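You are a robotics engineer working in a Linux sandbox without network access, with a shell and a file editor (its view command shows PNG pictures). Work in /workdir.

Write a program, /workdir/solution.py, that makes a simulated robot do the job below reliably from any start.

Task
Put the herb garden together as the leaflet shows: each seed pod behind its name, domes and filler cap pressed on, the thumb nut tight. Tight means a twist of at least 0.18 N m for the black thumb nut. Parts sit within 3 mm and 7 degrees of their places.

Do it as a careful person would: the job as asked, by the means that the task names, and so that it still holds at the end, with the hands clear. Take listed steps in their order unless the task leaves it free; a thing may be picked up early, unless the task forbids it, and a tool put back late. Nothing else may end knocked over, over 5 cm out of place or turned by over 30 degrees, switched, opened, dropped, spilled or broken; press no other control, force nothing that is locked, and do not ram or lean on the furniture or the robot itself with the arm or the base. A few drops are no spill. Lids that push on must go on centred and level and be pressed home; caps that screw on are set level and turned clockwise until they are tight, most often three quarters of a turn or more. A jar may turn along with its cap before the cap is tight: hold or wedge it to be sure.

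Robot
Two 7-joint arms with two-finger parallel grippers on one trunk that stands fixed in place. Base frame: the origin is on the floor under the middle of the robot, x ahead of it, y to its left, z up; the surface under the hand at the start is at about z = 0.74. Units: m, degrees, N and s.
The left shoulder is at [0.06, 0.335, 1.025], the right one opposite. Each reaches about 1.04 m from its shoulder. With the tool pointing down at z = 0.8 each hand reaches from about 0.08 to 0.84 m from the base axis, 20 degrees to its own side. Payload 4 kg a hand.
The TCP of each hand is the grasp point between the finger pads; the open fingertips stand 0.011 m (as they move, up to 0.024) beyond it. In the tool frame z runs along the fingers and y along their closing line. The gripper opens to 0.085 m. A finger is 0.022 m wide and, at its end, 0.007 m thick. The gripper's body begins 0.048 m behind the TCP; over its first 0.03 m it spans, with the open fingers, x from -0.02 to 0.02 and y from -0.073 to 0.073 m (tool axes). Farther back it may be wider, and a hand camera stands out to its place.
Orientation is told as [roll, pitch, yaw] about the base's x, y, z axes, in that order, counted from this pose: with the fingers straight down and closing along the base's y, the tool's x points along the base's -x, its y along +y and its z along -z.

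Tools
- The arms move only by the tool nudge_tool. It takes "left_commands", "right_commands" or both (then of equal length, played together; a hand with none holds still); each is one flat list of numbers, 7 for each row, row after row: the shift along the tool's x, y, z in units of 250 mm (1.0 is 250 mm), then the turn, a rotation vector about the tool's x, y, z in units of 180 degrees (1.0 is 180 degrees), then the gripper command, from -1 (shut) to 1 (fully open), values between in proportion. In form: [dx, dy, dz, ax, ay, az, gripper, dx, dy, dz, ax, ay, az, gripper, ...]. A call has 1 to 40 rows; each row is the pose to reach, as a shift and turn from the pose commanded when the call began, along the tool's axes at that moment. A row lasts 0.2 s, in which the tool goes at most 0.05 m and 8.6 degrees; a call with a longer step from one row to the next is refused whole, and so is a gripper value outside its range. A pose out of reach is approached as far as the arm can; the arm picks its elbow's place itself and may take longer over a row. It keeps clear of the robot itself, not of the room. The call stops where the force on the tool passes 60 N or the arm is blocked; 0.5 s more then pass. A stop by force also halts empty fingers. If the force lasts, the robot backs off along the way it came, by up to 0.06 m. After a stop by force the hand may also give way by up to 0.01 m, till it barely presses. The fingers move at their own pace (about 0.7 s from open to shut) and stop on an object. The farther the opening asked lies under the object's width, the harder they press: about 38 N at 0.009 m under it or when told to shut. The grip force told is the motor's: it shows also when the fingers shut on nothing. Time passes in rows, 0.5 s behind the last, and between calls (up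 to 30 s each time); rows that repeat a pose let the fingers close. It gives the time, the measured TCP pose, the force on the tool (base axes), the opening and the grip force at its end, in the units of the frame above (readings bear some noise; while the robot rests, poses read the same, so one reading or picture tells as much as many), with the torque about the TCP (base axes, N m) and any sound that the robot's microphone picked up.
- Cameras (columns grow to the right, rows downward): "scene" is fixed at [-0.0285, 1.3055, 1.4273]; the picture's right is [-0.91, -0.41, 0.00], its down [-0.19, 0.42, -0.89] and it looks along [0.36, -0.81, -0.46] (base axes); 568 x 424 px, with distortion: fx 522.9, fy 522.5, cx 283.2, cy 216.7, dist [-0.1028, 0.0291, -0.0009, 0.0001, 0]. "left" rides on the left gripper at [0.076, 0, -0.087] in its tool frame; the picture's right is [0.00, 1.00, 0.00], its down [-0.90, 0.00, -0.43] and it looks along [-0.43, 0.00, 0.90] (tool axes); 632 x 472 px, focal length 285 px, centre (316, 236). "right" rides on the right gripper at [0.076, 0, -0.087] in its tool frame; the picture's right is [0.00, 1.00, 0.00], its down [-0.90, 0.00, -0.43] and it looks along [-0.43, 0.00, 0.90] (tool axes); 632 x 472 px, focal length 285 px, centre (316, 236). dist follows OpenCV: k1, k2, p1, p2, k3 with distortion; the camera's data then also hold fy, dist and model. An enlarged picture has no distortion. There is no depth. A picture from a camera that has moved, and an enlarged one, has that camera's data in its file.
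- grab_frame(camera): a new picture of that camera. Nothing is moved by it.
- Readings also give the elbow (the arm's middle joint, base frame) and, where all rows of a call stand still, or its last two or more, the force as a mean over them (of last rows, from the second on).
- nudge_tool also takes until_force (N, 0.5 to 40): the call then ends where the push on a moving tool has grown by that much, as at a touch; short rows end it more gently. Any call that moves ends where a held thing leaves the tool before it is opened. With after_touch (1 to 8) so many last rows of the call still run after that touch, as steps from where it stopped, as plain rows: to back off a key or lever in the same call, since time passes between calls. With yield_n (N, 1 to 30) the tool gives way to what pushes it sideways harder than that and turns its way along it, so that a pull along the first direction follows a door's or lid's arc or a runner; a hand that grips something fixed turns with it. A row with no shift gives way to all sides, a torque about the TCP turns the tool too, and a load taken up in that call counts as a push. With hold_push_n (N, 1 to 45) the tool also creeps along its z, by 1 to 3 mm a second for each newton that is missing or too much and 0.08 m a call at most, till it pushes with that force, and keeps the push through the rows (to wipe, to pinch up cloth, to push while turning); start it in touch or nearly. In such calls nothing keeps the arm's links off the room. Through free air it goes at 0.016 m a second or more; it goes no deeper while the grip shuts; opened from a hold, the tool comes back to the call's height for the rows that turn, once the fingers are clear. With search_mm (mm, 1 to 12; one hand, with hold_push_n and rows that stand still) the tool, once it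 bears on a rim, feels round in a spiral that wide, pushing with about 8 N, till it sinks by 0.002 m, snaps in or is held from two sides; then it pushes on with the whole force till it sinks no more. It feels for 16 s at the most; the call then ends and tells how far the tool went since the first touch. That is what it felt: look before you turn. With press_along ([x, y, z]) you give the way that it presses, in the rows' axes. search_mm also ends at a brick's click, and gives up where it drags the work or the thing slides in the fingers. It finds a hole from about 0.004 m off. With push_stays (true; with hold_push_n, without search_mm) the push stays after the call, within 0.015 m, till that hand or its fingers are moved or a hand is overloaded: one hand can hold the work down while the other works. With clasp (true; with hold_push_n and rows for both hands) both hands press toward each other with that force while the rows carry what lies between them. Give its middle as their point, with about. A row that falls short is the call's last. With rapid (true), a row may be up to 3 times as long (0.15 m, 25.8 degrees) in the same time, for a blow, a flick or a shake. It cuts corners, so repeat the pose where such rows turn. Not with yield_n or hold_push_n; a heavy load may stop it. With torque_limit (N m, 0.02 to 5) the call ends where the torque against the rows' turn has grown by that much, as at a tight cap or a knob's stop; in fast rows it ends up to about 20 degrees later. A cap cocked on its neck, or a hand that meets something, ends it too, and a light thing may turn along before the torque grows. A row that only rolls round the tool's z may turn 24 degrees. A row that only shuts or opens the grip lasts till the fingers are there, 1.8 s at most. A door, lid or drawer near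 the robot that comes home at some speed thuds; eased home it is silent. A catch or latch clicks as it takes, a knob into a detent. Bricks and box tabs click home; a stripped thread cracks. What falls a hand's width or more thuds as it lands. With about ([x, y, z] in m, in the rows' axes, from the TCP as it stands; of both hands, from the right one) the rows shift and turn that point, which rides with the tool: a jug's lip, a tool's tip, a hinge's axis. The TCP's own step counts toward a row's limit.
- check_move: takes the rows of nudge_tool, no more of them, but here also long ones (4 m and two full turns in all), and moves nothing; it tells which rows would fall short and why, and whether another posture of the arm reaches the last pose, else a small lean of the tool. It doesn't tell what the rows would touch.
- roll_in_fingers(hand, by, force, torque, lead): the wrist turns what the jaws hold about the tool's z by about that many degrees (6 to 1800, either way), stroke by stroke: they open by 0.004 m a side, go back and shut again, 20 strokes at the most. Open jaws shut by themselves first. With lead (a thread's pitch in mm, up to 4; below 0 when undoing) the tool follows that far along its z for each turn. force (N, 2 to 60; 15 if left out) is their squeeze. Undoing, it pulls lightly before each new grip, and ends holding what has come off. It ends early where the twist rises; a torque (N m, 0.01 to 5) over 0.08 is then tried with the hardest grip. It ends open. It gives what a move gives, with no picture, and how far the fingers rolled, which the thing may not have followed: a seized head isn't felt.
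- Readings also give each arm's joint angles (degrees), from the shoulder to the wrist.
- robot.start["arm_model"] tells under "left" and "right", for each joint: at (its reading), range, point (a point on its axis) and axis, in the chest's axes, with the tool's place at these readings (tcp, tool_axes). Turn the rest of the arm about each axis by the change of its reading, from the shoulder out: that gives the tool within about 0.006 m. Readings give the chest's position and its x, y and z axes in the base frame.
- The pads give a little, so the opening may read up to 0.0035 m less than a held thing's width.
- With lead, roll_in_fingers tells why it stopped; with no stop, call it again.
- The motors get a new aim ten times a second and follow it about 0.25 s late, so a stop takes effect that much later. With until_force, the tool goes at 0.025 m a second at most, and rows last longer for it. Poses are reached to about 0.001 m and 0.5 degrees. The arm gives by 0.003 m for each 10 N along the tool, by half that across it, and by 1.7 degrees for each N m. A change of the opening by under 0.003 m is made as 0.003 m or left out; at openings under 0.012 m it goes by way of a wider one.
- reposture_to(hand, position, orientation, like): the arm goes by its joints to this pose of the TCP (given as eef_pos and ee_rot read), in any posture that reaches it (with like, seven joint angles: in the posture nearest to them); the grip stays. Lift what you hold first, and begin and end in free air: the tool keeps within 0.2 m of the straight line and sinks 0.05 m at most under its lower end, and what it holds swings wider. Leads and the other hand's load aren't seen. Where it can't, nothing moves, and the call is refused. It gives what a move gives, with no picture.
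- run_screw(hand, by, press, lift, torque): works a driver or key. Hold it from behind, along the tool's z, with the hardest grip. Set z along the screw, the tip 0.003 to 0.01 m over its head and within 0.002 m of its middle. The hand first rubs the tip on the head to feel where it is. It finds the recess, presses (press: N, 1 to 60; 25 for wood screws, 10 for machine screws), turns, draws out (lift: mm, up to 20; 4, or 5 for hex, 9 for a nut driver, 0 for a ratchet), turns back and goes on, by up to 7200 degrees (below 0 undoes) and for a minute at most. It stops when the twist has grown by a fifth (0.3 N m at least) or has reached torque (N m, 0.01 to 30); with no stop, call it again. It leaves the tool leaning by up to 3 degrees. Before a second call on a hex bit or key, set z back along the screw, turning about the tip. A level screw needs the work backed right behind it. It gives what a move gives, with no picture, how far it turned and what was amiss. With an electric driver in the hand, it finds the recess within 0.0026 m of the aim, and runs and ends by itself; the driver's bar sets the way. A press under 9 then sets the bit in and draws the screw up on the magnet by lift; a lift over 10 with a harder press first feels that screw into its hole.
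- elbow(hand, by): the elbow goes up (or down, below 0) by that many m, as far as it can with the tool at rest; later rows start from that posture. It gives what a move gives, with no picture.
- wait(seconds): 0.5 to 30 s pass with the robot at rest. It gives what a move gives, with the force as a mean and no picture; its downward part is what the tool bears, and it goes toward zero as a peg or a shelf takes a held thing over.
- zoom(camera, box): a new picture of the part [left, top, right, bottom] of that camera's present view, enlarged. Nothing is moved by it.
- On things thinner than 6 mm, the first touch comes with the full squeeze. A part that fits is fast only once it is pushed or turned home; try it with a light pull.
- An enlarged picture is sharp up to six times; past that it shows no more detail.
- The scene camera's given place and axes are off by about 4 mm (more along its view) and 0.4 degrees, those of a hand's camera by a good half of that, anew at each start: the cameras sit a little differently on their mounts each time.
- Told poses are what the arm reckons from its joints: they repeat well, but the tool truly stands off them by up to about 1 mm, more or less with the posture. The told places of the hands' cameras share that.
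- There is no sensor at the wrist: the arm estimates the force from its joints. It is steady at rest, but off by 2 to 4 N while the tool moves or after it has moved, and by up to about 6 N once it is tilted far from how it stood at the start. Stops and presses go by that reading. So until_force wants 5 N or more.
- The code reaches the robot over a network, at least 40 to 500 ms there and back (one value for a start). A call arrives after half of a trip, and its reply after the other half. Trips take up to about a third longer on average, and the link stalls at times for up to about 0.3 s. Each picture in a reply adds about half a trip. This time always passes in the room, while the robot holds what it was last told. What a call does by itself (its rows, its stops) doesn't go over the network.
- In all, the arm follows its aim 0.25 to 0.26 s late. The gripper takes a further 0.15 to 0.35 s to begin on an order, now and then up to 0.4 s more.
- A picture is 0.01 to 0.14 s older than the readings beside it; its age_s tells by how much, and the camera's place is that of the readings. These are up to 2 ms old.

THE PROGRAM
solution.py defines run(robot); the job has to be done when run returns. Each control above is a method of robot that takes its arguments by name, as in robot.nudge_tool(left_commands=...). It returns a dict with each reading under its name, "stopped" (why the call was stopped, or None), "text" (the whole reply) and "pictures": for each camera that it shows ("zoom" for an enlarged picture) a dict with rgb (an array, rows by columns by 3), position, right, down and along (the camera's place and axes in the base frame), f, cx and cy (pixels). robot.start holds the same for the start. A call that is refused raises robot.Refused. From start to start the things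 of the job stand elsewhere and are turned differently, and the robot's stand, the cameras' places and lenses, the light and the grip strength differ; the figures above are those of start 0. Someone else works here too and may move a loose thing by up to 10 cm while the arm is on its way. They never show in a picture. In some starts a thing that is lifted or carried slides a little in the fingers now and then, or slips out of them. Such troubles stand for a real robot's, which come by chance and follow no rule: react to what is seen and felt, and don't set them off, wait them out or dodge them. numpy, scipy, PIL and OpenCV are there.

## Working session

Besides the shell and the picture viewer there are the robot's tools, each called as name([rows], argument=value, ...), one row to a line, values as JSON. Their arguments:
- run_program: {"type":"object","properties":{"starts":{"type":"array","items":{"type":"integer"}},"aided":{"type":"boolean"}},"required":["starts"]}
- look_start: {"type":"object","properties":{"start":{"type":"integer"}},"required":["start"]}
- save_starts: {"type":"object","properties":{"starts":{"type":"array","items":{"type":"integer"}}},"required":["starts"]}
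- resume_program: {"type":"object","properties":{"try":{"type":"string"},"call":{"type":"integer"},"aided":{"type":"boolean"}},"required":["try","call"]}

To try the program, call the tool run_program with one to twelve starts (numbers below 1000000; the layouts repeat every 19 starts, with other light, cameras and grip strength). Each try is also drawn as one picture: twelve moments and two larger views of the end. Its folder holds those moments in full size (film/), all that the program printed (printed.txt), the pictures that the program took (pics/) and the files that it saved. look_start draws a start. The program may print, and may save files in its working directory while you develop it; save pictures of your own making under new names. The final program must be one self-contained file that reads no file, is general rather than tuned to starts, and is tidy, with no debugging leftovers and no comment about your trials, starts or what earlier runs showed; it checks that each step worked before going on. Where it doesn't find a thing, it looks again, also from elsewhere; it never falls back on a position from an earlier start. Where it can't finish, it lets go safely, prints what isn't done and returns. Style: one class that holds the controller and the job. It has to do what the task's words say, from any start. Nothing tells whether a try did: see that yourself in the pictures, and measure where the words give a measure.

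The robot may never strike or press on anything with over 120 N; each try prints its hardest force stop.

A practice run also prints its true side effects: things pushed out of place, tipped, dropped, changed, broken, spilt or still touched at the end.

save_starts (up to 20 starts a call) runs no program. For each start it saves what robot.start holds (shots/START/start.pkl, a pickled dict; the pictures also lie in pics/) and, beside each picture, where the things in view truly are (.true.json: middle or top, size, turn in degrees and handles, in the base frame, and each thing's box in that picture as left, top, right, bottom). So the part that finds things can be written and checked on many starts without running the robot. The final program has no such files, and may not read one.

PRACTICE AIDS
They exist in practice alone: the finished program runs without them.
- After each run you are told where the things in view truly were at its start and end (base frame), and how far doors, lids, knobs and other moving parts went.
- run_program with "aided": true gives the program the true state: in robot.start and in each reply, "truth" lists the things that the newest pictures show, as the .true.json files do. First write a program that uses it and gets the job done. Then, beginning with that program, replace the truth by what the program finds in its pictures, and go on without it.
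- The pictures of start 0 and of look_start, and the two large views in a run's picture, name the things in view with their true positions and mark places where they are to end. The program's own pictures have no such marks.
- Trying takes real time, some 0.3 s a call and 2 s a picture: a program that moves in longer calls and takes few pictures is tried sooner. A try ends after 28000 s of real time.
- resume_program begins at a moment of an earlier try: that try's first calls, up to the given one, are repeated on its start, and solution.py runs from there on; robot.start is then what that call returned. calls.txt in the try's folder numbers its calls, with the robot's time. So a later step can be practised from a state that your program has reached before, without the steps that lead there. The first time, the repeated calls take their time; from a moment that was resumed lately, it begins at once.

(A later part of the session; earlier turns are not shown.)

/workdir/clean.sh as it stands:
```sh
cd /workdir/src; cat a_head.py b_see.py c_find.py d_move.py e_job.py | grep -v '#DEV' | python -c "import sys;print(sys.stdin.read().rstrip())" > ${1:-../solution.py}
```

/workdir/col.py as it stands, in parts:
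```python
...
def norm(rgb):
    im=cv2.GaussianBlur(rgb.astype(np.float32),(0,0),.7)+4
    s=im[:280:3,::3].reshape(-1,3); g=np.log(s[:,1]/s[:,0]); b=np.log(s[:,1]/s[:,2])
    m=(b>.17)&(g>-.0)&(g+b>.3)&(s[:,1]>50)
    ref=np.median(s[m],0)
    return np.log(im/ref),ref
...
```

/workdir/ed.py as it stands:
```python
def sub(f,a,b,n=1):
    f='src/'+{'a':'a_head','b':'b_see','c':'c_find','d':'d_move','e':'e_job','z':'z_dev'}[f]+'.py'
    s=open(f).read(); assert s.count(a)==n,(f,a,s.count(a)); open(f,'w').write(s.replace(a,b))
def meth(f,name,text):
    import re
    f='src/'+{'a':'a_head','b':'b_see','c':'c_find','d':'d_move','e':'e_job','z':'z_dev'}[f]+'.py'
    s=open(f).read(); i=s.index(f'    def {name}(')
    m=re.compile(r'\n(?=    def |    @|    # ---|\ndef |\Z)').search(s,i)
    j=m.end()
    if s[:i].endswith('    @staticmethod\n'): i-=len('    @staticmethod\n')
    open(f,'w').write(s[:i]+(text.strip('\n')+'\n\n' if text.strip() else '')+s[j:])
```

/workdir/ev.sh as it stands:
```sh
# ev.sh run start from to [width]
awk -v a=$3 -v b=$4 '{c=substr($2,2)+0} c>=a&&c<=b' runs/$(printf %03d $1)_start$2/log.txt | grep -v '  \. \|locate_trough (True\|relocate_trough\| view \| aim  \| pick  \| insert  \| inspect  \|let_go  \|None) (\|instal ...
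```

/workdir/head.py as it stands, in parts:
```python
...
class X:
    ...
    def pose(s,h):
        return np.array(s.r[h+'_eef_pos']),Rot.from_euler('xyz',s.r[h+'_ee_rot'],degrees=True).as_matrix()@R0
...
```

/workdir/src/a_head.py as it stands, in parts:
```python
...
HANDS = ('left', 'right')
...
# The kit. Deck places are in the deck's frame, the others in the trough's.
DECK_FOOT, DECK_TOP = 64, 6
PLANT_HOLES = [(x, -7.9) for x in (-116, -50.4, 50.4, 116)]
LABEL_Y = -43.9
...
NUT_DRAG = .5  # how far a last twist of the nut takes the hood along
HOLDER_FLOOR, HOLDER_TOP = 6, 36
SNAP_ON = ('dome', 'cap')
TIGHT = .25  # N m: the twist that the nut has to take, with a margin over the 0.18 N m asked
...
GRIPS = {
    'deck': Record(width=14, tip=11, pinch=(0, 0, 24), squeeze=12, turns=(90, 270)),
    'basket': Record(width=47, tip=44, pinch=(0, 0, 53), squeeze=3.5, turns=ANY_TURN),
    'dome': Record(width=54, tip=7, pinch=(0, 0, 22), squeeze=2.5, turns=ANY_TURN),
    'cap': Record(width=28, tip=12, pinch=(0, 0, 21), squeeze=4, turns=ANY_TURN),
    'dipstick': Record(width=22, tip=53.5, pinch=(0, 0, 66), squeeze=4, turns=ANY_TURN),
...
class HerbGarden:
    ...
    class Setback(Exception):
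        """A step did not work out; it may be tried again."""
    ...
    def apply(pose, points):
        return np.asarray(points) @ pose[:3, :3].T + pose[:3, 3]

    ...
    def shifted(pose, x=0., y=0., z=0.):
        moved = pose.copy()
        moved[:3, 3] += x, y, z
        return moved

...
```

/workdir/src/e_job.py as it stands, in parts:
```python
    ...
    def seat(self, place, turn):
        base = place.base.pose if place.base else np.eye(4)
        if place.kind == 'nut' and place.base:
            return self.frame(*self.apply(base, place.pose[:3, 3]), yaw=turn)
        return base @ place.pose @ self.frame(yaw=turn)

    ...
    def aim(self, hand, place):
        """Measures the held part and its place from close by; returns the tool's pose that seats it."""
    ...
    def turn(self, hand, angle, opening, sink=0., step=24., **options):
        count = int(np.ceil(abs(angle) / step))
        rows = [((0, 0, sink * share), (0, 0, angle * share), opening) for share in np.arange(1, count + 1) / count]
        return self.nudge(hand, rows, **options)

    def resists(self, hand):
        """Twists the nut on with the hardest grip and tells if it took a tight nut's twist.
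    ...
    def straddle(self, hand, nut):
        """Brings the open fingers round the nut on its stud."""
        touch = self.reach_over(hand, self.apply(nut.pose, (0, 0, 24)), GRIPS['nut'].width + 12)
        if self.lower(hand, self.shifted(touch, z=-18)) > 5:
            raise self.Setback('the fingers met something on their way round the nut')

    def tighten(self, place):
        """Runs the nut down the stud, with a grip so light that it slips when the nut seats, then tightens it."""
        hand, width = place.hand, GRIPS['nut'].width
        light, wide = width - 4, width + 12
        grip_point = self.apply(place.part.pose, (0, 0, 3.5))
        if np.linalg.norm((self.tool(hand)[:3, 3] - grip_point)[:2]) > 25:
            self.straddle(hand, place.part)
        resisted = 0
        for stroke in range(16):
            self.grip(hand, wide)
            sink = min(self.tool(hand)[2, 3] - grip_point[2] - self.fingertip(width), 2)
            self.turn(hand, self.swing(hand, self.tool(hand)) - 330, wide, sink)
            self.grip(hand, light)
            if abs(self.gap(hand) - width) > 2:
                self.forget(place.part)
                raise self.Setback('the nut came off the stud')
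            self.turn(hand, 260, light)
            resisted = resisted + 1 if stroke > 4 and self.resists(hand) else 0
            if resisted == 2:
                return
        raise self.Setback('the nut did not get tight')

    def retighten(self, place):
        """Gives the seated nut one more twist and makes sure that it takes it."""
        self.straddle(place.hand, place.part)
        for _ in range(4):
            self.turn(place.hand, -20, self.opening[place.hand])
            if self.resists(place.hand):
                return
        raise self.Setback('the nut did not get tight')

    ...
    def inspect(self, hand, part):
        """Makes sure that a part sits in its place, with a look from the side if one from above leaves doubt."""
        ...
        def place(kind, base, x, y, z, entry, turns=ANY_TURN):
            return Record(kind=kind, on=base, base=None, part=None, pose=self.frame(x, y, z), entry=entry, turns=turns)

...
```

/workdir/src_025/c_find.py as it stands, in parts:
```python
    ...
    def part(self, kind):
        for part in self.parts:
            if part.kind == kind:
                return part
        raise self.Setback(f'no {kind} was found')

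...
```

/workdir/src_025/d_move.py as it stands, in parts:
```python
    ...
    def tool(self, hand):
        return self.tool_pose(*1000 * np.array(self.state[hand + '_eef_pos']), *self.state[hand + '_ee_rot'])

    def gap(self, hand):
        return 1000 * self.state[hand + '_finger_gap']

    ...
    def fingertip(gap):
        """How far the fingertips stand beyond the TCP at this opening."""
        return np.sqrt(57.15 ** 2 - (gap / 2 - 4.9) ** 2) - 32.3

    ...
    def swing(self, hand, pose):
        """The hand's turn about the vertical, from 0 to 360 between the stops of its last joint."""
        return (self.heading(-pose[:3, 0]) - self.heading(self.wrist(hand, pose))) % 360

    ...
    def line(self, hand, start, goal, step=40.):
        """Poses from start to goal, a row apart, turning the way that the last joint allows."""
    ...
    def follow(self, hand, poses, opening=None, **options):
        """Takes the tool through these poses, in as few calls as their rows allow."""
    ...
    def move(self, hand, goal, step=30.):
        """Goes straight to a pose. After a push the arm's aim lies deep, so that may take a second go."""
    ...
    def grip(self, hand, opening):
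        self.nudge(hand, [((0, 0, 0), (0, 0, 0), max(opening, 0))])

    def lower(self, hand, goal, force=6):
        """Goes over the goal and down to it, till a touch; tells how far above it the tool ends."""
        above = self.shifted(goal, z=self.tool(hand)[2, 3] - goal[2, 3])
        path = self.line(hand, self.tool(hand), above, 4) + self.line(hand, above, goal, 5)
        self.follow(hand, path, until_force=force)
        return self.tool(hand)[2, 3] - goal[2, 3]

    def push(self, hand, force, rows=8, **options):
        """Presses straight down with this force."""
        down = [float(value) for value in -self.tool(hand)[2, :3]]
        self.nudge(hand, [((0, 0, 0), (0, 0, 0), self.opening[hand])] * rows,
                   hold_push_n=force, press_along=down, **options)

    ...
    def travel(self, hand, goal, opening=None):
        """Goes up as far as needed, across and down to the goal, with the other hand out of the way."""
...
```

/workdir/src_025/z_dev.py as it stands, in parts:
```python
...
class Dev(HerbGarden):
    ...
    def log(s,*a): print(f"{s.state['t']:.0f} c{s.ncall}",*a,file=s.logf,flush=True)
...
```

```bash
cd /workdir && cat dk.py; python dk.py '2[015]' | head -60
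```

```text
import re,glob,sys,numpy as np
for f in sorted(glob.glob('runs/0%s_start*/log.txt'%sys.argv[1])):
    L=open(f).read().split('\n')
    end=next((i for i,l in enumerate(L) if 'install deck' in l),None)
    if end is None: continue
    i=max(i for i in range(end) if ' locate_held ' in L[i]); hz=float(L[i].split('[')[1].split(',')[2])
    j=next(k for k in range(i,end) if ' insert ' in L[k])
    rows=[l for l in L[i:j] if '  . ' in l]
    out=[]
    for l in rows[1:]:
        v=[eval(x) for x in re.findall(r'\[[-\d., ]+\]',l)[:3]]
        out.append(f"z{v[0][2]-hz-804:.1f} r{v[1][:2]} Fz{v[2][2]}{' STOP' if 'stopped' in l else ''}{' SEARCH' if 'search' in l else ''}")
    print(f[5:16],L[i].split('[')[1].split(']')[0],'|',*out)
020_start20 1.0, 0.3, 35.0, 179.7, -0.3, -90.0 | z14.8 r[-0.3, -0.2] Fz-0.9 z0.7 r[-0.2, -0.3] Fz2.6 STOP
020_start37 12.5, 0.2, 36.1, -145.2, -0.0, 89.7 | z14.3 r[0.2, -35.0] Fz-4.0 z8.5 r[0.3, -34.9] Fz-1.1 STOP z0.7 r[-0.1, -32.8] Fz-1.0 STOP SEARCH z0.7 r[-0.1, -32.8] Fz1.8
021_start57 0.9, -0.6, 36.3, 179.8, -0.1, -89.9 | z14.0 r[0.0, -0.4] Fz-2.5 z7.9 r[0.0, -0.2] Fz-1.8 STOP z-0.3 r[-0.7, -0.4] Fz-0.2 STOP SEARCH z-0.3 r[-0.7, -0.4] Fz1.0
021_start58 -1.3, -0.2, 36.0, -179.7, -0.0, -89.9 | z15.2 r[-0.3, 0.1] Fz-1.4 z0.1 r[0.1, 0.2] Fz0.7 STOP
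021_start59 5.0, 1.1, 36.7, -172.4, -0.1, 90.1 | z14.0 r[-0.1, -7.7] Fz-0.7 z4.4 r[-0.6, -7.5] Fz1.9 STOP z-0.3 r[0.4, -8.1] Fz1.4 STOP SEARCH z-0.5 r[0.3, -8.1] Fz2.5
021_start60 0.0, 0.9, 35.5, 179.4, 0.1, 89.9 | z15.2 r[-0.3, 0.7] Fz-2.4 z0.3 r[-0.1, 0.4] Fz-0.2 STOP
021_start61 0.1, 0.7, 35.1, 179.6, -0.0, 90.0 | z14.0 r[0.0, 0.7] Fz1.1 z7.7 r[0.0, -0.1] Fz-0.6 STOP z-0.9 r[0.2, 0.8] Fz10.5 SEARCH z-1.0 r[0.2, 0.8] Fz10.5
021_start62 0.1, -0.8, 36.5, 179.5, -0.0, 89.9 | z15.3 r[0.3, 0.7] Fz-1.7 z0.2 r[-0.1, 0.1] Fz0.6 STOP
021_start63 -0.8, 0.0, 36.0, 179.8, 0.0, -90.1 | z14.3 r[0.3, -0.2] Fz-2.0 z8.1 r[-0.1, -0.3] Fz-0.8 STOP z-1.2 r[-0.5, 0.5] Fz6.4 SEARCH z-1.2 r[-0.4, 0.4] Fz1.6 STOP
021_start64 -1.2, 0.2, 36.2, 179.7, 0.1, 90.0 | z15.2 r[0.0, 0.1] Fz-0.7 z8.3 r[-0.1, 0.5] Fz2.8 STOP z0.8 r[1.8, 3.2] Fz1.8 STOP SEARCH z0.6 r[1.7, 3.0] Fz5.7
021_start65 -0.6, 1.1, 36.5, 179.5, 0.0, 89.8 | z14.9 r[0.0, 0.7] Fz0.1 z7.6 r[-0.2, 0.7] Fz-0.3 STOP z-1.6 r[0.1, 0.6] Fz6.4 SEARCH z-1.6 r[0.1, 0.5] Fz8.8
021_start66 -0.2, 0.5, 36.3, 179.9, 0.1, 90.2 | z15.2 r[-0.3, 0.3] Fz-0.7 z0.1 r[0.1, 0.0] Fz1.1 STOP
021_start67 -0.2, -0.2, 35.9, 179.9, -0.1, 90.0 | z14.7 r[0.0, 0.2] Fz-1.7 z-0.2 r[0.1, 0.0] Fz1.2
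021_start68 0.8, 0.9, 35.9, 179.6, 0.2, 90.1 | z15.0 r[-0.1, 0.3] Fz-0.7 z-0.2 r[-0.2, 0.6] Fz1.9
025_start69 -1.3, 0.8, 36.0, 179.6, 0.4, 90.0 | z14.8 r[-0.7, 0.6] Fz-1.2 z-0.1 r[-0.2, 0.1] Fz2.7
025_start70 0.6, -0.7, 35.7, 180.0, 0.1, -90.1 | z14.1 r[0.1, 0.2] Fz-0.3 z0.0 r[0.1, 0.1] Fz3.5
025_start71 0.0, -0.3, 36.0, 179.5, 0.1, 90.0 | z15.1 r[0.0, 0.6] Fz-1.0 z0.2 r[0.1, 0.3] Fz0.7 STOP
025_start72 0.3, -0.7, 35.2, 179.9, 0.1, 90.2 | z14.8 r[0.1, 0.2] Fz-1.0 z1.4 r[-0.1, -0.3] Fz-1.8 STOP
025_start73 0.2, -0.1, 39.9, 179.8, -0.2, 89.9 | z15.2 r[0.3, 0.7] Fz-1.0 z0.2 r[0.0, 0.1] Fz2.2
025_start74 1.2, 0.9, 35.7, 179.9, 0.0, -90.1 | z14.8 r[0.5, 0.0] Fz-2.5 z0.0 r[0.1, -0.3] Fz1.3
025_start75 2.1, -0.4, 33.6, -179.8, 0.2, -90.1 | z15.0 r[0.2, 0.3] Fz-1.7 z10.0 r[0.2, 0.3] Fz-0.9 STOP z1.6 r[0.4, 1.6] Fz-0.8 STOP SEARCH z1.6 r[0.3, 1.6] Fz3.5
025_start76 0.5, 0.0, 36.4, 179.9, 0.1, -90.1 | z14.6 r[0.1, 0.2] Fz-0.6 z7.0 r[0.0, -0.6] Fz-0.8 STOP z-1.3 r[0.4, -1.6] Fz1.4 STOP SEARCH z-1.3 r[0.4, -1.7] Fz1.8
025_start77 2.3, -1.0, 35.6, 179.6, -0.1, -90.1 | z15.3 r[0.1, -0.2] Fz-0.9 z0.4 r[-0.2, -0.4] Fz2.5
025_start78 5.5, 0.2, 42.1, -173.4, 0.0, 90.3 | z16.2 r[0.1, -6.6] Fz-1.2 z1.1 r[0.0, -6.6] Fz3.5
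025_start79 -1.1, -0.6, 36.6, 179.8, -0.2, 90.0 | z15.9 r[0.0, 0.5] Fz-1.3 z-0.4 r[0.1, 0.0] Fz4.1
025_start80 0.5, 0.5, 34.5, -180.0, 0.1, 89.4 | z14.0 r[-0.1, 0.0] Fz-1.1 z0.7 r[0.0, 0.0] Fz2.5
```

```bash
cd /workdir && cp -r src src_027 && cat > /tmp/e1.py <<'EOF'
import sys; sys.path.insert(0,'/workdir')
from ed import *
sub('a',"DECK_FOOT, DECK_TOP = 64, 6\n","DECK_FOOT, DECK_TOP, DECK_END = 64, 6, 158\n")
meth('e','insert','''
    def heights(self, hand):
        """How high the held part stands over its seat: at both ends of the deck, at the middle of other parts."""
        hold = self.held[hand]
        ends = np.outer((-1, 1), (DECK_END * (hold.part.kind == 'deck'), 0, 0))
        return (self.apply(self.tool(hand) @ hold.pose, ends) - self.apply(hold.seat, ends))[:, 2]

    def insert(self, hand, place):
        """Brings the held part into its place, feeling for the way if it catches on a rim.

        Under that push the hood would swing in the fingers, and a deck caught at one end would tip into
        the trough. These are lifted and aimed anew instead, the deck a little toward its lower end.
        """
        leeway, along = max(min(place.entry / 2, 4), place.entry / 4), 0
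        for _ in range(5):
            goal = self.aim(hand, place)
            goal = self.shifted(goal, *along * self.held[hand].seat[:2, 0], -2)
            self.travel(hand, self.shifted(goal, z=place.entry + 18))
            self.move(hand, self.shifted(goal, z=place.entry + 9))
            self.lower(hand, goal)
            heights = self.heights(hand)
            self.log('heights', heights.round(1), along) #DEV
            if heights.max() > leeway and np.ptp(heights) < 2.5 and place.kind != 'hood':
                self.push(hand, 10, 2, search_mm=4)
                self.lower(hand, self.shifted(self.tool(hand), z=goal[2, 3] - self.tool(hand)[2, 3]))
                heights = self.heights(hand)
                self.log('heights', heights.round(1), 'after search') #DEV
            if heights.max() <= leeway:
                return
            along += np.clip((heights[0] - heights[1]) / 2, -1.5, 1.5)
        raise self.Setback(f'the {place.kind} did not go into its place')
''')
EOF
python /tmp/e1.py; grep -n "hood" src/e_job.py | head -30; sed -n 315,330p runs/027_start102/calls.txt | cut -c1-150
```

```text
56:                        + 8 * (part.kind == 'hood' and turn != grip.turns[0]))
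227:            aside, height = {'deck': (45, 150), 'hood': (45, 10), 'nut': (70, 10)}.get(place.kind, (50, 10))
235:            if place.base and place.on in ('post', 'hood') and not self.locate_top(hand, place.base):
252:        Under that push the hood would swing in the fingers, and a deck caught at one end would tip into
264:            if heights.max() > leeway and np.ptp(heights) < 2.5 and place.kind != 'hood':
400:    def straighten(self, hood, nut):
401:        """Turns the hood back in line with the trough, as the nut drags it round by its play.
405:        plan, grip = self.plan_pick(hood, hood.place, self.obstacles(hood)), GRIPS['hood']
407:            raise self.Setback('no hand can get at the hood')
411:            pose, askew = self.locate_hood(hood, self.look(hand))
415:            goal = self.grasp(Record(kind='hood', pose=pose), plan.turn, plan.lean)
418:                raise self.Setback('the fingers met something on their way round the hood')
425:        raise self.Setback('the hood stays askew')
497:            place('hood', 'post', 0, -HUB_Y, SHOULDER, STUD_TOP - SHOULDER, (0,)),
498:            place('nut', 'hood', 0, HUB_Y, HUB_TOP + 6, 5)]
315 506.3 s nudge_tool
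316 506.4 s grab_frame
317 506.7 s zoom
318 508.9 s nudge_tool
319 509.7 s nudge_tool
320 511.1 s nudge_tool
321 518.4 s nudge_tool
322 520.0 s nudge_tool
323 521.3 s nudge_tool
324 526.5 s nudge_tool
325 527.8 s nudge_tool
326 532.2 s nudge_tool
327 533.4 s nudge_tool
328 537.9 s nudge_tool
329 539.3 s nudge_tool
330 543.8 s nudge_tool
```

```bash
cd /workdir && cat > src/x_tl.py <<'EOF'
def run(robot):
    g=Dev(robot)
    hand=min(HANDS,key=lambda h:g.gap(h)); g.working=hand; g.opening={h:g.gap(h) for h in HANDS}
    T=g.tool(hand); width=30; light,wide=26,42; z=940+3.5
    for stroke in range(16):
        g.grip(hand,wide)
        sink=min(g.tool(hand)[2,3]-z-g.fingertip(width),2)
        g.turn(hand,g.swing(hand,g.tool(hand))-330,wide,sink)
        g.grip(hand,light); s0=g.swing(hand,g.tool(hand)); t0=g.state[hand+'_wrist_torque'][2]; gap=g.gap(hand)
        stop=g.turn(hand,260,light,torque_limit=.18)
        t1=g.state[hand+'_wrist_torque'][2]; ang=s0-g.swing(hand,g.tool(hand))
        r=(stop or stroke>4) and g.resists(hand)
        print(stroke,round(gap,1),round(ang),t0,t1,(stop or '')[:60],r)
        if r:
            g.turn(hand,-20,wide)
            r=g.resists(hand); print('again',r)
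            if r: break
EOF
sh mk.sh z_dev.py x_tl.py; for s in 93 94 96 97 98 100 101 103 104; do echo -n "$s: "; awk '{t=$2; if(NR>1){d=t-p; print $1, d, $4} p=t}' runs/027_start$s/calls.txt | awk 'prevz>0 && $2>6 && $2<9 && NR<prevz+6 {c=$1} $3=="zoom"{prevz=NR} END{print c}'; done
```

```text
93: 
94: 311
96: 389
97: 329
98: 323
100: 371
101: 344
103: 310
104: 301
```

resume_program(try="027_start102", call=322)

```text
start 102: the program ran to its end; ended at 663 s after 75 calls; force stops 0; side effects: none; picture: runs/039_start102/film.png
truly, at the start (base frame, m): herb trough middle [0.711, -0.078, 0.776], turned 4.0 degrees; grey planter deck middle [0.463, 0.027, 0.755], turned -91.0 degrees; net basket middle [0.456, -0.234, 0.768], turned 153.0 degrees; green basil pod middle [0.557, -0.348, 0.767], turned -123.0 degrees; net basket middle [0.453, -0.489, 0.768], turned -7.0 degrees; purple chive pod middle [0.418, -0.307, 0.767], turned 138.0 degrees; net basket middle [0.586, -0.243, 0.768], turned 112.0 degrees; yellow dill pod middle [0.656, -0.233, 0.767], turned -116.0 degrees; net basket middle [0.757, -0.402, 0.768], turned -104.0 degrees; red thyme pod middle [0.488, -0.347, 0.767], turned -154.0 degrees; orange dipstick middle [0.609, 0.205, 0.775], turned 157.0 degrees; lamp post middle [0.67, 0.245, 0.836], turned -90.0 degrees; white lamp hood middle [0.516, 0.464, 0.75], turned 16.0 degrees; clear dome middle [0.391, -0.405, 0.758], turned -79.0 degrees; clear dome middle [0.507, -0.415, 0.758], turned -84.0 degrees; clear dome middle [0.597, -0.435, 0.758], turned -77.0 degrees
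truly, at the end (base frame, m): herb trough middle [0.551, -0.059, 0.776], turned 4.0 degrees; grey planter deck middle [0.552, -0.078, 0.819], turned 4.0 degrees; net basket middle [0.504, -0.089, 0.798], turned 156.0 degrees; green basil pod middle [0.438, -0.093, 0.813], turned -90.0 degrees; net basket middle [0.437, -0.093, 0.798], turned 43.0 degrees; purple chive pod middle [0.504, -0.088, 0.813], turned 156.0 degrees; net basket middle [0.603, -0.082, 0.798], turned 114.0 degrees; yellow dill pod middle [0.604, -0.082, 0.813], turned -98.0 degrees; net basket middle [0.668, -0.079, 0.798], turned -71.0 degrees; red thyme pod middle [0.669, -0.078, 0.813], turned -136.0 degrees; orange dipstick middle [0.468, -0.047, 0.795], turned 85.0 degrees; lamp post middle [0.547, -0.001, 0.861], turned -86.0 degrees; white lamp hood middle [0.547, -0.049, 0.929], turned 0.0 degrees; clear dome middle [0.437, -0.093, 0.837], turned -31.0 degrees; clear dome middle [0.504, -0.089, 0.837], turned -51.0 degrees; clear dome middle [0.603, -0.082, 0.837], turned -44.0 degrees
0 30.1 260 0.02 0.14  False
1 29.1 261 0.12 -0.07  False
2 29.6 69 -0.1 -0.08 stopped in row 4 (left hand): the torque grew by the amount  False
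3 29.6 53 0.04 -0.21 stopped in row 3 (left hand): the torque grew by the amount  False
4 30.1 168 -0.05 0.02 stopped in row 8 (left hand): the torque grew by the amount  False
5 29.1 260 0.13 0.18  False
6 29.6 11 -0.09 0.02 stopped in row 2 (left hand): the torque grew by the amount  False
7 29.6 260 0.01 0.04  False
8 29.6 105 -0.02 -0.04 stopped in row 6 (left hand): the torque grew by the amount  False
9 29.6 260 0.01 0.03  False
10 29.6 82 0.17 0.11 stopped in row 4 (left hand): the torque grew by the amount  True
again True
```

```bash
cd /workdir && tail -22 runs/039_start102/log.txt | cut -c1-200; for f in runs/02[15]_start*/log.txt; do grep -B3 ' resists ' $f | grep -o 'g [0-9.]* [0-9.]*' | awk '$3>25{print $2}'; done | sort -n | awk '{a[NR]=$1}END{print NR,a[1],a[int(NR/2)],a[NR]}'
```

```text
632 c57 resists False (17s)
632 c58   . l 1  [545.0, -2.8, 967.2] [-1.5, 0.2, 170.0] F [3.2, -0.7, -0.5] Tz -0.18 g 41.9 0.1 q7 -32.6  
635 c59   . l 6  [545.4, -2.6, 967.6] [0.9, 1.2, -65.5] F [2.2, 0.0, 0.2] Tz -0.01 g 41.9 0.1 q7 -121.9  
636 c60   . l 1  [545.2, -2.8, 967.8] [1.0, 1.2, -65.9] F [1.7, -1.1, 0.4] Tz 0.01 g 29.6 17.6 q7 -121.5  
642 c61   . l 11 {'torque_limit': 0.18} [545.4, -2.7, 967.2] [0.9, -0.9, 34.1] F [2.4, 0.2, -0.6] Tz 0.03 g 29.6 17.6 q7 85.1  
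642 c62   . l 1  [545.4, -2.8, 967.2] [0.9, -0.9, 34.2] F [1.9, 0.3, -0.6] Tz 0.03 g 29.6 35.6 q7 85.1  
644 c63   . l 5  [545.2, -2.8, 967.2] [1.2, -0.7, 14.4] F [1.8, -0.6, 0.4] Tz -0.03 g 29.6 36.1 q7 103.8  
645 c64   . l 1  [545.2, -2.8, 967.2] [1.2, -0.7, 14.4] F [1.8, -0.5, 0.1] Tz -0.06 g 41.6 0.0 q7 103.8  
645 c64 resists False (16s)
646 c65   . l 1  [545.2, -2.8, 967.2] [1.2, -0.7, 14.4] F [1.9, -0.6, 0.0] Tz -0.06 g 41.6 0.1 q7 103.8  
651 c66   . l 12  [545.4, -3.5, 967.8] [0.9, 1.2, -65.5] F [2.8, 0.5, 0.2] Tz 0.11 g 41.6 0.1 q7 -122.0  
652 c67   . l 1  [545.5, -2.6, 968.2] [0.8, 1.0, -65.7] F [2.1, 0.5, 2.2] Tz 0.17 g 29.6 17.5 q7 -121.8  
654 c68   . l 11 {'torque_limit': 0.18} [544.0, -2.3, 967.6] [-1.4, 0.9, -148.0] F [2.4, -1.8, 0.7] Tz 0.11 g 29.6 17.9 q7 -64.5 stopped in row 4 (left hand): the torque grew by the amount asked; the 
655 c69   . l 1  [544.0, -2.4, 967.6] [-1.4, 0.9, -148.0] F [2.4, -1.8, 0.9] Tz 0.11 g 29.6 35.6 q7 -64.5  
657 c70   . l 5  [543.5, -1.4, 967.6] [-1.5, 0.4, -167.5] F [-1.7, 1.1, 1.0] Tz 0.36 g 29.6 35.8 q7 -46.7  
658 c71   . l 1  [544.1, -2.4, 967.6] [-1.5, 0.4, -168.0] F [1.7, -0.6, 0.5] Tz 0.01 g 42.4 0.0 q7 -46.3  
658 c71 resists True (17s)
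659 c72   . l 1  [544.4, -1.9, 967.3] [-1.3, 0.8, -147.7] F [2.5, 1.4, 0.5] Tz 0.2 g 42.4 0.0 q7 -60.2  
660 c73   . l 1  [543.9, -2.4, 967.8] [-1.2, 0.8, -147.8] F [2.5, 1.2, 1.8] Tz 0.21 g 29.1 35.9 q7 -60.2  
662 c74   . l 5  [543.3, -1.6, 967.6] [-1.7, 0.4, -167.6] F [1.1, 3.0, 1.1] Tz 0.3 g 29.6 37.2 q7 -42.5  
663 c75   . l 1  [544.6, -2.4, 967.7] [-1.7, 0.4, -168.1] F [3.6, 1.0, 0.8] Tz -0.11 g 41.9 0.1 q7 -42.0  
663 c75 resists True (18s)
218 29.0 29.6 30.1
```

```bash
cd /workdir && python - <<'EOF'
import glob,re,numpy as np
F=[];T=[]
for f in sorted(glob.glob('runs/0[123]*_start*/log.txt')):
    L=open(f).read().split('\n')
    for i,l in enumerate(L):
        if ' resists ' in l and 'RAISED' not in l and 'Tz' in L[i-1] and 'Tz' in L[i-2]:
            a,b=[float(re.search(r'Tz (\S+)',L[i-k]).group(1)) for k in(2,1)]
            (T if 'True' in l else F).append(round(a-b,2))
print(len(F),np.percentile(F,[0,1,10,50,90,99,100]));print(sorted(F)[-15:])
print(len(T),np.percentile(T,[0,1,10,50,90,99,100]));print(sorted(T)[:15])
EOF
```

```text
101 [-0.11 -0.09 -0.02  0.04  0.19  0.29  0.3 ]
[0.17, 0.17, 0.18, 0.18, 0.19, 0.21, 0.21, 0.22, 0.25, 0.26, 0.27, 0.27, 0.27, 0.29, 0.3]
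104 [0.27   0.2703 0.313  0.45   0.6    0.6697 0.7   ]
[0.27, 0.27, 0.28, 0.28, 0.28, 0.29, 0.29, 0.31, 0.31, 0.31, 0.31, 0.32, 0.33, 0.33, 0.33]
```

```bash
cd /workdir && for f in runs/02[015]_start*/log.txt; do grep ' resists \| tighten ' $f | awk '/tighten/{exit} {printf "%s", substr($4,1,1)} END{printf " "}'; done; echo; cat > /tmp/e2.py <<'EOF'
import sys; sys.path.insert(0,'/workdir')
from ed import *
meth('e','resists','''
    def twist(self, hand, angle, squeeze, **options):
        """Grips the nut on its stud and turns it on."""
        width = GRIPS['nut'].width
        self.grip(hand, width - squeeze)
        if abs(self.gap(hand) - width) > 2:
            raise self.Setback('the fingers lost hold of the nut')
        self.turn(hand, angle, width - squeeze, **options)

    def resists(self, hand):
        """Twists the nut on with the hardest grip and tells if it took a tight nut's twist.

        The arm's own reckoning of the torque drifts, so the twist is what drops away as the fingers open.
        """
        self.twist(hand, 20, 12, step=4)
        torque = self.state[hand + '_wrist_torque'][2]
        self.grip(hand, NUT_OPENING)
        return torque - self.state[hand + '_wrist_torque'][2] > TIGHT

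    def resists_again(self, hand):
        self.turn(hand, -20, NUT_OPENING)
        return self.resists(hand)
''')
sub('e',"(0, 0, 24)), GRIPS['nut'].width + 12)","(0, 0, 24)), NUT_OPENING)")
meth('e','tighten','''
    def tighten(self, place):
        """Runs the nut down the stud with a light grip, then tightens it.

        The later strokes end where the twist rises: fingers that slip on round a seated nut drag the garden along.
        """
        hand, nut, free_strokes = place.hand, place.part, FREE_STROKES
        if np.linalg.norm((self.tool(hand) - nut.pose)[:2, 3]) > 25:
            self.inspect(hand, nut)
            self.straddle(hand, nut)
            free_strokes = 0
        level = nut.pose[2, 3] + 3.5 + self.fingertip(GRIPS['nut'].width)
        for stroke in range(26):
            self.grip(hand, NUT_OPENING)
            self.turn(hand, self.swing(hand, self.tool(hand)) - 330, NUT_OPENING, min(self.tool(hand)[2, 3] - level, 2))
            if stroke < free_strokes:
                self.twist(hand, 260, 4)
            else:
                self.twist(hand, 260, 4, torque_limit=.18)
                if self.resists(hand) and self.resists_again(hand):
                    return
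        raise self.Setback('the nut did not get tight')
''')
meth('e','retighten','''
    def retighten(self, place):
        """Gives the seated nut one more twist and makes sure that it takes it."""
        self.straddle(place.hand, place.part)
        if not any(self.resists_again(place.hand) for _ in range(4)):
            raise self.Setback('the nut did not get tight')
''')
sub('a',"HOLDER_FLOOR, HOLDER_TOP = 6, 36\n","NUT_OPENING = 42  # at which the jaws turn freely round the nut\nFREE_STROKES = 5  # how many strokes of the wrist the thread surely takes before the nut seats\nHOLDER_FLOOR, HOLDER_TOP = 6, 36\n")
EOF
python /tmp/e2.py; sh clean.sh /tmp/c.py; awk 'length>120' /tmp/c.py; wc -l /tmp/c.py
```

```text
  FFTT FFTT FFTT FFTT FFTT FFTT FFTT FFTT FFTT FFTT FFTT FFTT FFTT FFFTT FFTT FFTT FFTT FFTT FFTT FFTT FFTT FFTT FFTT FFTT 
1562 /tmp/c.py
```

```bash
cd /workdir && cat > src/x_lost.py <<'EOF'
class X(Dev):
    k=0
    def twist(s,hand,angle,squeeze,**o):
        if angle>100:
            s.k+=1
            if s.k in (2,12):
                s.grip(hand,26); d=(12,8) if s.k==2 else (-10,9)
                s.follow(hand,s.line(hand,s.tool(hand),s.shifted(s.tool(hand),*d),2))
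                s.log('FORCED'); raise s.Setback('forced')
        return super().twist(hand,angle,squeeze,**o)
def run(robot):
    g=X(robot)
    try: g.run()
    except Exception:
        g.log(traceback.format_exc()); print(traceback.format_exc()[-150:])
EOF
sh mk.sh z_dev.py x_lost.py; timeout 500 python dry.py 0 2>&1 | tail -3 | cut -c1-200
```

```text
The herb garden is put together.
0 27s sim452 calls249 drag[-20. -20.] deck:r(2) bask:l(1) bask:r(1) bask:r(0) bask:r(0) basi:r(1) chiv:r-8(2) dill:r(0) thym:r(1) dome:r(9) dome:r(7) dome:r(6) dome:r(6) cap:l-8(11) dips:l-8(5) post:l
```

run_program(starts=[95,99,102,64])

```text
start 95: the program ran to its end; ended at 943 s after 549 calls; force stops 0; side effects: none; picture: runs/040_start95/film.png
truly, at the start (base frame, m): herb trough middle [0.508, 0.116, 0.776], turned -90.0 degrees; grey planter deck middle [0.336, 0.11, 0.755], turned -93.0 degrees; net basket middle [0.421, -0.404, 0.768], turned 58.0 degrees; green basil pod middle [0.598, -0.109, 0.767], turned -70.0 degrees; net basket middle [0.51, -0.161, 0.768], turned 64.0 degrees; purple chive pod middle [0.283, -0.244, 0.767], turned -117.0 degrees; net basket middle [0.679, -0.051, 0.768], turned -68.0 degrees; yellow dill pod middle [0.672, -0.137, 0.767], turned -124.0 degrees; net basket middle [0.335, -0.111, 0.768], turned -69.0 degrees; red thyme pod middle [0.324, -0.18, 0.767], turned -107.0 degrees; orange dipstick middle [0.628, 0.187, 0.775], turned -150.0 degrees; lamp post middle [0.57, 0.345, 0.836], turned -90.0 degrees; white lamp hood middle [0.517, 0.524, 0.75], turned -32.0 degrees; clear dome middle [0.403, -0.23, 0.758], turned -85.0 degrees; clear dome middle [0.396, -0.306, 0.758], turned -92.0 degrees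; clear dome middle [0.477, -0.302, 0.758], turned -89.0 degrees
truly, at the end (base frame, m): herb trough middle [0.496, 0.102, 0.776], turned -88.0 degrees; grey planter deck middle [0.478, 0.102, 0.819], turned -88.0 degrees; net basket middle [0.469, 0.153, 0.798], turned 139.0 degrees; green basil pod middle [0.468, 0.217, 0.813], turned -38.0 degrees; net basket middle [0.472, 0.052, 0.798], turned 96.0 degrees; purple chive pod middle [0.469, 0.153, 0.813], turned -85.0 degrees; net basket middle [0.474, -0.014, 0.798], turned -50.0 degrees; yellow dill pod middle [0.472, 0.053, 0.813], turned -98.0 degrees; net basket middle [0.467, 0.217, 0.798], turned -22.0 degrees; red thyme pod middle [0.473, -0.014, 0.813], turned -104.0 degrees; orange dipstick middle [0.512, 0.186, 0.795], turned -163.0 degrees; lamp post middle [0.554, 0.104, 0.861], turned -88.0 degrees; white lamp hood middle [0.507, 0.103, 0.929], turned -88.0 degrees; clear dome middle [0.469, 0.153, 0.837], turned -54.0 degrees; clear dome middle [0.467, 0.217, 0.837], turned 164.0 degrees; clear dome middle [0.472, 0.052, 0.837], turned -66.0 degrees
Trying again, as the dome slipped out of the fingers.
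Trying again, as forced.
Trying again, as forced.
The herb garden is put together.

start 99: the program ran to its end; ended at 804 s after 434 calls; force stops 0; side effects: none; picture: runs/040_start99/film.png
truly, at the start (base frame, m): herb trough middle [0.674, 0.126, 0.776], turned -86.0 degrees; grey planter deck middle [0.498, 0.095, 0.755], turned -88.0 degrees; net basket middle [0.584, -0.431, 0.768], turned 98.0 degrees; green basil pod middle [0.657, -0.201, 0.767], turned -79.0 degrees; net basket middle [0.869, 0.051, 0.768], turned -89.0 degrees; purple chive pod middle [0.439, -0.18, 0.767], turned 58.0 degrees; net basket middle [0.815, -0.075, 0.768], turned -158.0 degrees; yellow dill pod middle [0.728, -0.223, 0.767], turned 175.0 degrees; net basket middle [0.628, -0.119, 0.768], turned -128.0 degrees; red thyme pod middle [0.491, -0.138, 0.767], turned -96.0 degrees; orange dipstick middle [0.812, 0.144, 0.775], turned -173.0 degrees; lamp post middle [0.72, 0.345, 0.836], turned -90.0 degrees; white lamp hood middle [0.659, 0.509, 0.75], turned -155.0 degrees; clear dome middle [0.473, -0.323, 0.758], turned -74.0 degrees; clear dome middle [0.568, -0.272, 0.758], turned -90.0 degrees; clear dome middle [0.646, -0.293, 0.758], turned -19.0 degrees
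truly, at the end (base frame, m): herb trough middle [0.535, 0.077, 0.776], turned -86.0 degrees; grey planter deck middle [0.518, 0.075, 0.819], turned -86.0 degrees; net basket middle [0.502, 0.191, 0.798], turned 161.0 degrees; green basil pod middle [0.502, 0.191, 0.813], turned -45.0 degrees; net basket middle [0.517, -0.041, 0.798], turned -143.0 degrees; purple chive pod middle [0.505, 0.125, 0.813], turned 80.0 degrees; net basket middle [0.514, 0.025, 0.798], turned -109.0 degrees; yellow dill pod middle [0.514, 0.026, 0.813], turned -153.0 degrees; net basket middle [0.506, 0.125, 0.798], turned -140.0 degrees; red thyme pod middle [0.516, -0.041, 0.813], turned -92.0 degrees; orange dipstick middle [0.548, 0.161, 0.795], turned 72.0 degrees; lamp post middle [0.594, 0.081, 0.861], turned -86.0 degrees; white lamp hood middle [0.546, 0.078, 0.929], turned -86.0 degrees; clear dome middle [0.502, 0.191, 0.837], turned -25.0 degrees; clear dome middle [0.506, 0.125, 0.837], turned -40.0 degrees; clear dome middle [0.514, 0.025, 0.837], turned 26.0 degrees
Trying again, as forced.
The herb garden is put together.

start 102: the program ran to its end; ended at 796 s after 484 calls; force stops 0; side effects: none; picture: runs/040_start102/film.png
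truly, at the start (base frame, m): herb trough middle [0.711, -0.078, 0.776], turned 4.0 degrees; grey planter deck middle [0.463, 0.027, 0.755], turned -91.0 degrees; net basket middle [0.456, -0.234, 0.768], turned 153.0 degrees; green basil pod middle [0.557, -0.348, 0.767], turned -123.0 degrees; net basket middle [0.453, -0.489, 0.768], turned -7.0 degrees; purple chive pod middle [0.418, -0.307, 0.767], turned 138.0 degrees; net basket middle [0.586, -0.243, 0.768], turned 112.0 degrees; yellow dill pod middle [0.656, -0.233, 0.767], turned -116.0 degrees; net basket middle [0.757, -0.402, 0.768], turned -104.0 degrees; red thyme pod middle [0.488, -0.347, 0.767], turned -154.0 degrees; orange dipstick middle [0.609, 0.205, 0.775], turned 157.0 degrees; lamp post middle [0.67, 0.245, 0.836], turned -90.0 degrees; white lamp hood middle [0.516, 0.464, 0.75], turned 16.0 degrees; clear dome middle [0.391, -0.405, 0.758], turned -79.0 degrees; clear dome middle [0.507, -0.415, 0.758], turned -84.0 degrees; clear dome middle [0.597, -0.435, 0.758], turned -77.0 degrees
truly, at the end (base frame, m): herb trough middle [0.555, -0.053, 0.776], turned 3.0 degrees; grey planter deck middle [0.557, -0.071, 0.819], turned 3.0 degrees; net basket middle [0.507, -0.083, 0.798], turned 155.0 degrees; green basil pod middle [0.442, -0.086, 0.813], turned -89.0 degrees; net basket middle [0.441, -0.086, 0.798], turned 39.0 degrees; net basket middle [0.607, -0.078, 0.798], turned 115.0 degrees; net basket middle [0.673, -0.074, 0.798], turned -70.0 degrees; red thyme pod middle [0.673, -0.075, 0.813], turned -129.0 degrees; orange dipstick middle [0.471, -0.04, 0.795], turned 86.0 degrees; lamp post middle [0.552, 0.006, 0.861], turned -87.0 degrees; white lamp hood middle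 [0.553, -0.042, 0.929], turned 2.0 degrees; clear dome middle [0.441, -0.086, 0.837], turned -33.0 degrees; clear dome middle [0.507, -0.083, 0.837], turned -52.0 degrees; clear dome middle [0.607, -0.078, 0.837], turned -44.0 degrees; clear dome middle [0.673, -0.074, 0.837], turned -67.0 degrees; blue filler cap middle [0.638, -0.032, 0.814], turned -116.0 degrees
Trying again, as forced.
Trying again, as forced.
The herb garden is put together.

start 64: the program ran to its end; ended at 986 s after 507 calls; force stops 0; side effects: none; picture: runs/040_start64/film.png
truly, at the start (base frame, m): herb trough middle [0.711, -0.078, 0.776], turned 4.0 degrees; grey planter deck middle [0.463, 0.027, 0.755], turned -91.0 degrees; net basket middle [0.456, -0.234, 0.768], turned 153.0 degrees; green basil pod middle [0.557, -0.348, 0.767], turned -123.0 degrees; net basket middle [0.452, -0.489, 0.768], turned -7.0 degrees; purple chive pod middle [0.418, -0.307, 0.767], turned 138.0 degrees; net basket middle [0.586, -0.243, 0.768], turned 112.0 degrees; yellow dill pod middle [0.656, -0.233, 0.767], turned -116.0 degrees; net basket middle [0.757, -0.403, 0.768], turned -104.0 degrees; red thyme pod middle [0.488, -0.347, 0.767], turned -154.0 degrees; orange dipstick middle [0.609, 0.205, 0.775], turned 157.0 degrees; lamp post middle [0.67, 0.245, 0.836], turned -90.0 degrees; white lamp hood middle [0.516, 0.464, 0.75], turned 16.0 degrees; clear dome middle [0.391, -0.405, 0.758], turned -79.0 degrees; clear dome middle [0.507, -0.415, 0.758], turned -84.0 degrees; clear dome middle [0.597, -0.435, 0.758], turned -77.0 degrees
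truly, at the end (base frame, m): herb trough middle [0.554, -0.055, 0.776], turned 3.0 degrees; grey planter deck middle [0.556, -0.073, 0.819], turned 4.0 degrees; net basket middle [0.506, -0.083, 0.798], turned 147.0 degrees; green basil pod middle [0.441, -0.087, 0.813], turned -89.0 degrees; net basket middle [0.441, -0.087, 0.798], turned 43.0 degrees; purple chive pod middle [0.506, -0.082, 0.813], turned 154.0 degrees; net basket middle [0.607, -0.077, 0.798], turned 130.0 degrees; yellow dill pod middle [0.608, -0.078, 0.813], turned -98.0 degrees; net basket middle [0.672, -0.075, 0.798], turned -69.0 degrees; red thyme pod middle [0.672, -0.076, 0.813], turned -132.0 degrees; orange dipstick middle [0.471, -0.042, 0.795], turned 85.0 degrees; lamp post middle [0.55, 0.004, 0.861], turned -87.0 degrees; white lamp hood middle [0.553, -0.044, 0.929], turned 3.0 degrees; clear dome middle [0.441, -0.087, 0.837], turned -30.0 degrees; clear dome middle [0.506, -0.083, 0.837], turned -52.0 degrees; clear dome middle [0.607, -0.077, 0.837], turned -44.0 degrees
Trying again, as forced.
Trying again, as forced.
The herb garden is put together.
```

```bash
cd /workdir && for s in 95 99 102 64; do echo == $s; grep -m4 'heights' runs/040_start$s/log.txt | cut -c1-60; grep -n 'FORCED\|is_seated (.nut\|resists\|locate_hood\|RAISED\|relocate_trough' runs/040_start$s/log.txt | awk '/FORCED/{f=1} f' | cut -d' ' -f2- | cut -c1-110 | tr '\n' ';' | sed 's/ ([0-9]*s)//g; s/c[0-9]* resists //g'; echo; done; cat chk.py | head -30
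```

```text
== 95
90 c46 heights [6.8 1.9] 0
96 c51 heights [2.3 6.3] 1.5
103 c56 heights [7. 2.] 0.0
110 c61 heights [0.4 0.5] 1.5
c392 FORCED;c392 tighten RAISED Setback('forced');c392 install RAISED Setback('forced');c413 relocate_trough (0.8, [481.0, 99.7, 740.0, -0.0, 0.0, -89.4], '');c416 is_seated ('nut', True, [0.88, 4.53, 0.67], '');False;False;False;False;False;False;False;False;False;c487 FORCED;c487 tighten RAISED Setback('forced');c487 install RAISED Setback('forced');c508 relocate_trough (0.78, [476.8, 101.5, 740.0, -0.0, 0.0, -88.1], '');c511 is_seated ('nut', True, [0.96, 1.96, 0.73], '');True;True;c528 is_seated ('nut', True, [1.0, 1.29, 0.91], '');c531 locate_hood (-2.9, [0.93, 1.0]);True;c548 locate_hood (-0.1, [0.93, 1.0]);
== 99
103 c47 heights [0.5 1.4] 0
139 c65 heights [-0.4 -0.4] 0
159 c79 heights [-0.1 -0.1] 0
180 c93 heights [0.2 0.2] 0
c333 FORCED;c333 tighten RAISED Setback('forced');c333 install RAISED Setback('forced');c354 relocate_trough (0.74, [516.7, 75.4, 740.0, 0.0, 0.0, -86.1], '');c356 is_seated ('nut', True, [0.92, 4.81, 0.58], '');False;False;False;False;False;True;True;c408 is_seated ('nut', True, [1.0, 1.55, 0.91], '');c410 locate_hood (-4.1, [0.88, 0.87]);False;False;True;c433 locate_hood (-0.4, [0.9, 0.85]);
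== 102
95 c48 heights [7.9 5.4] 0
102 c53 heights [1.  5.9] 1.256781264974279
108 c58 heights [8.7 8.6] -0.2432187350257209
115 c60 heights [-1.   1.7] after search
c341 FORCED;c341 tighten RAISED Setback('forced');c341 install RAISED Setback('forced');c361 relocate_trough (0.71, [557.5, -72.8, 740.0, -0.0, 0.0, 2.3], '');c363 is_seated ('nut', True, [0.98, 4.41, 0.87], '');False;False;False;False;False;False;False;False;False;c434 FORCED;c434 tighten RAISED Setback('forced');c434 install RAISED Setback('forced');c454 relocate_trough (0.73, [556.1, -70.6, 740.0, -0.0, 0.0, 3.0], '');c456 is_seated ('nut', True, [0.98, 1.91, 0.91], '');False;True;True;c480 is_seated ('nut', True, [1.0, 1.2, 0.91], '');c483 locate_hood (-1.4, [0.88, 0.92]);
== 64
108 c47 heights [ 0.5 -0.3] 0
141 c64 heights [-0.2 -0.2] 0
165 c78 heights [-0. -0.] 0
186 c92 heights [0.3 0.3] 0
c331 FORCED;c331 tighten RAISED Setback('forced');c331 install RAISED Setback('forced');c351 relocate_trough (0.74, [555.1, -74.4, 740.0, 0.0, 0.0, 2.9], '');c353 is_seated ('nut', False, [0.06, 1.88, -0.5], '');c355 is_seated ('nut', False, [1.0, 6.77, 0.91], '');c358 is_seated ('nut', True, [1.0, 4.51, 0.73], '');False;False;False;False;False;False;False;False;False;c429 FORCED;c429 tighten RAISED Setback('forced');c429 install RAISED Setback('forced');c449 relocate_trough (0.75, [554.0, -72.7, 740.0, 0.0, 0.0, 3.6], '');c451 is_seated ('nut', True, [1.0, 1.91, 0.9], '');False;False;False;True;True;c489 is_seated ('nut', True, [1.0, 0.78, 0.69], '');c491 locate_hood (-2.8, [0.9, 1.0]);True;c506 locate_hood (-0.0, [0.9, 0.99]);
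import sys,re,pickle,cv2,numpy as np
run=int(sys.argv[1]); ims=[]
for s in map(int,sys.argv[2:]):
    L=open(f'runs/{run:03d}_start{s}/log.txt').read().split('\n'); out=[]
    for i,l in enumerate(L):
        if ' resists ' in l:
            a,b=(float(re.search(r'Tz (\S+)',L[i-k])[1]) for k in(2,1)); out.append(round(a-b,2))
    print(s,out,[l.split('locate_hood')[1][:8] for l in L if 'locate_hood' in l and 'view' not in l])
    n=[int(re.search(r'view (\d+)',l)[1]) for l in L if ' view ' in l][-1]
    im=cv2.imdecode(pickle.load(open(f'runs/{run:03d}_start{s}/v{n:03d}.pkl','rb'))['picture']['jpg'],1)[:,:,::-1].copy()
    cv2.putText(im,str(s),(5,25),0,.9,(0,255,255),2); ims.append(cv2.resize(im,(474,354),interpolation=cv2.INTER_AREA))
while len(ims)%4: ims.append(ims[0]*0)
cv2.imwrite('v/m1.png',np.vstack([np.hstack(ims[i:i+4]) for i in range(0,len(ims),4)]))
```

```bash
cd /workdir && cat > /tmp/e3.py <<'EOF'
import sys; sys.path.insert(0,'/workdir')
from ed import *
meth('e','insert','''
    def insert(self, hand, place):
        """Brings the held part into its place, feeling for the way if it catches on a rim.

        The hood would swing in the fingers under that push, so it is lifted and aimed anew instead.
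        A deck with one end in is slid toward that end, which lets the other one past the rim.
        """
        leeway = max(min(place.entry / 2, 4), place.entry / 4)
        for _ in range(4):
            goal = self.shifted(self.aim(hand, place), z=-2)
            self.travel(hand, self.shifted(goal, z=place.entry + 18))
            self.move(hand, self.shifted(goal, z=place.entry + 9))
            self.lower(hand, goal)
            self.log('heights', self.heights(hand).round(1)) #DEV
            if self.heights(hand).min() > leeway and place.kind != 'hood':
                self.push(hand, 10, 2, search_mm=4)
                self.lower(hand, self.shifted(self.tool(hand), z=(goal - self.tool(hand))[2, 3]))
                self.log('heights', self.heights(hand).round(1), 'after search') #DEV
            heights = self.heights(hand)
            if abs(heights.min()) <= leeway < heights.max():
                toward = np.sign(heights[0] - heights[1]) * self.held[hand].seat[:2, 0]
                self.move(hand, self.shifted(self.tool(hand), *4 * toward), 2)
                self.lower(hand, self.shifted(self.tool(hand), z=(goal - self.tool(hand))[2, 3]))
                self.log('heights', self.heights(hand).round(1), 'after slide') #DEV
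            if self.heights(hand).max() <= leeway:
                return
        raise self.Setback(f'the {place.kind} did not go into its place')
''')
EOF
python /tmp/e3.py; cat > src/x_deck.py <<'EOF'
class Done(Exception): pass
class X(Dev):
    off=(0,0)
    def tr(s):
        T={t['name'].split()[-1]:t for t in s.robot.grab_frame(camera='scene').get('truth',[])}
        d,t=T['deck'],T['trough']; off=(np.array(d['centre'])-t['centre'])*1000; a=np.radians(t['yaw'])
        return f"TRUE al{off[0]*np.cos(a)+off[1]*np.sin(a):.1f} ac{-off[0]*np.sin(a)+off[1]*np.cos(a)+18.5:.1f} z{d['centre'][2]*1000-819:.0f} t{d['tilt']}"
    def log(s,*a):
        super().log(*a)
        if a[0]=='heights': print(a[1].tolist(),*[x[6:] for x in a[2:]],end=' ')
    def aim(s,hand,place):
        goal=super().aim(hand,place); off,s.off=s.off,(0,0)
        return s.shifted(goal,*(s.held[hand].seat[:2,:2]@off))
    def insert(s,hand,place):
        if not place.base: return super().insert(hand,place)
        for s.off in((0,0),(1.3,0),(-1.3,0),(2,0),(-2,0),(3,0),(-3,0),(2,1.5),(-2,-1.5),(4,0)):
            print(s.off,end=' '); super().insert(hand,place); print(s.tr())
        raise Done
def run(robot):
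    try: X(robot).run()
    except Done: pass
    except Exception: print(traceback.format_exc()[-400:])
EOF
sh mk.sh z_dev.py x_deck.py
```

```text
(no output)
```

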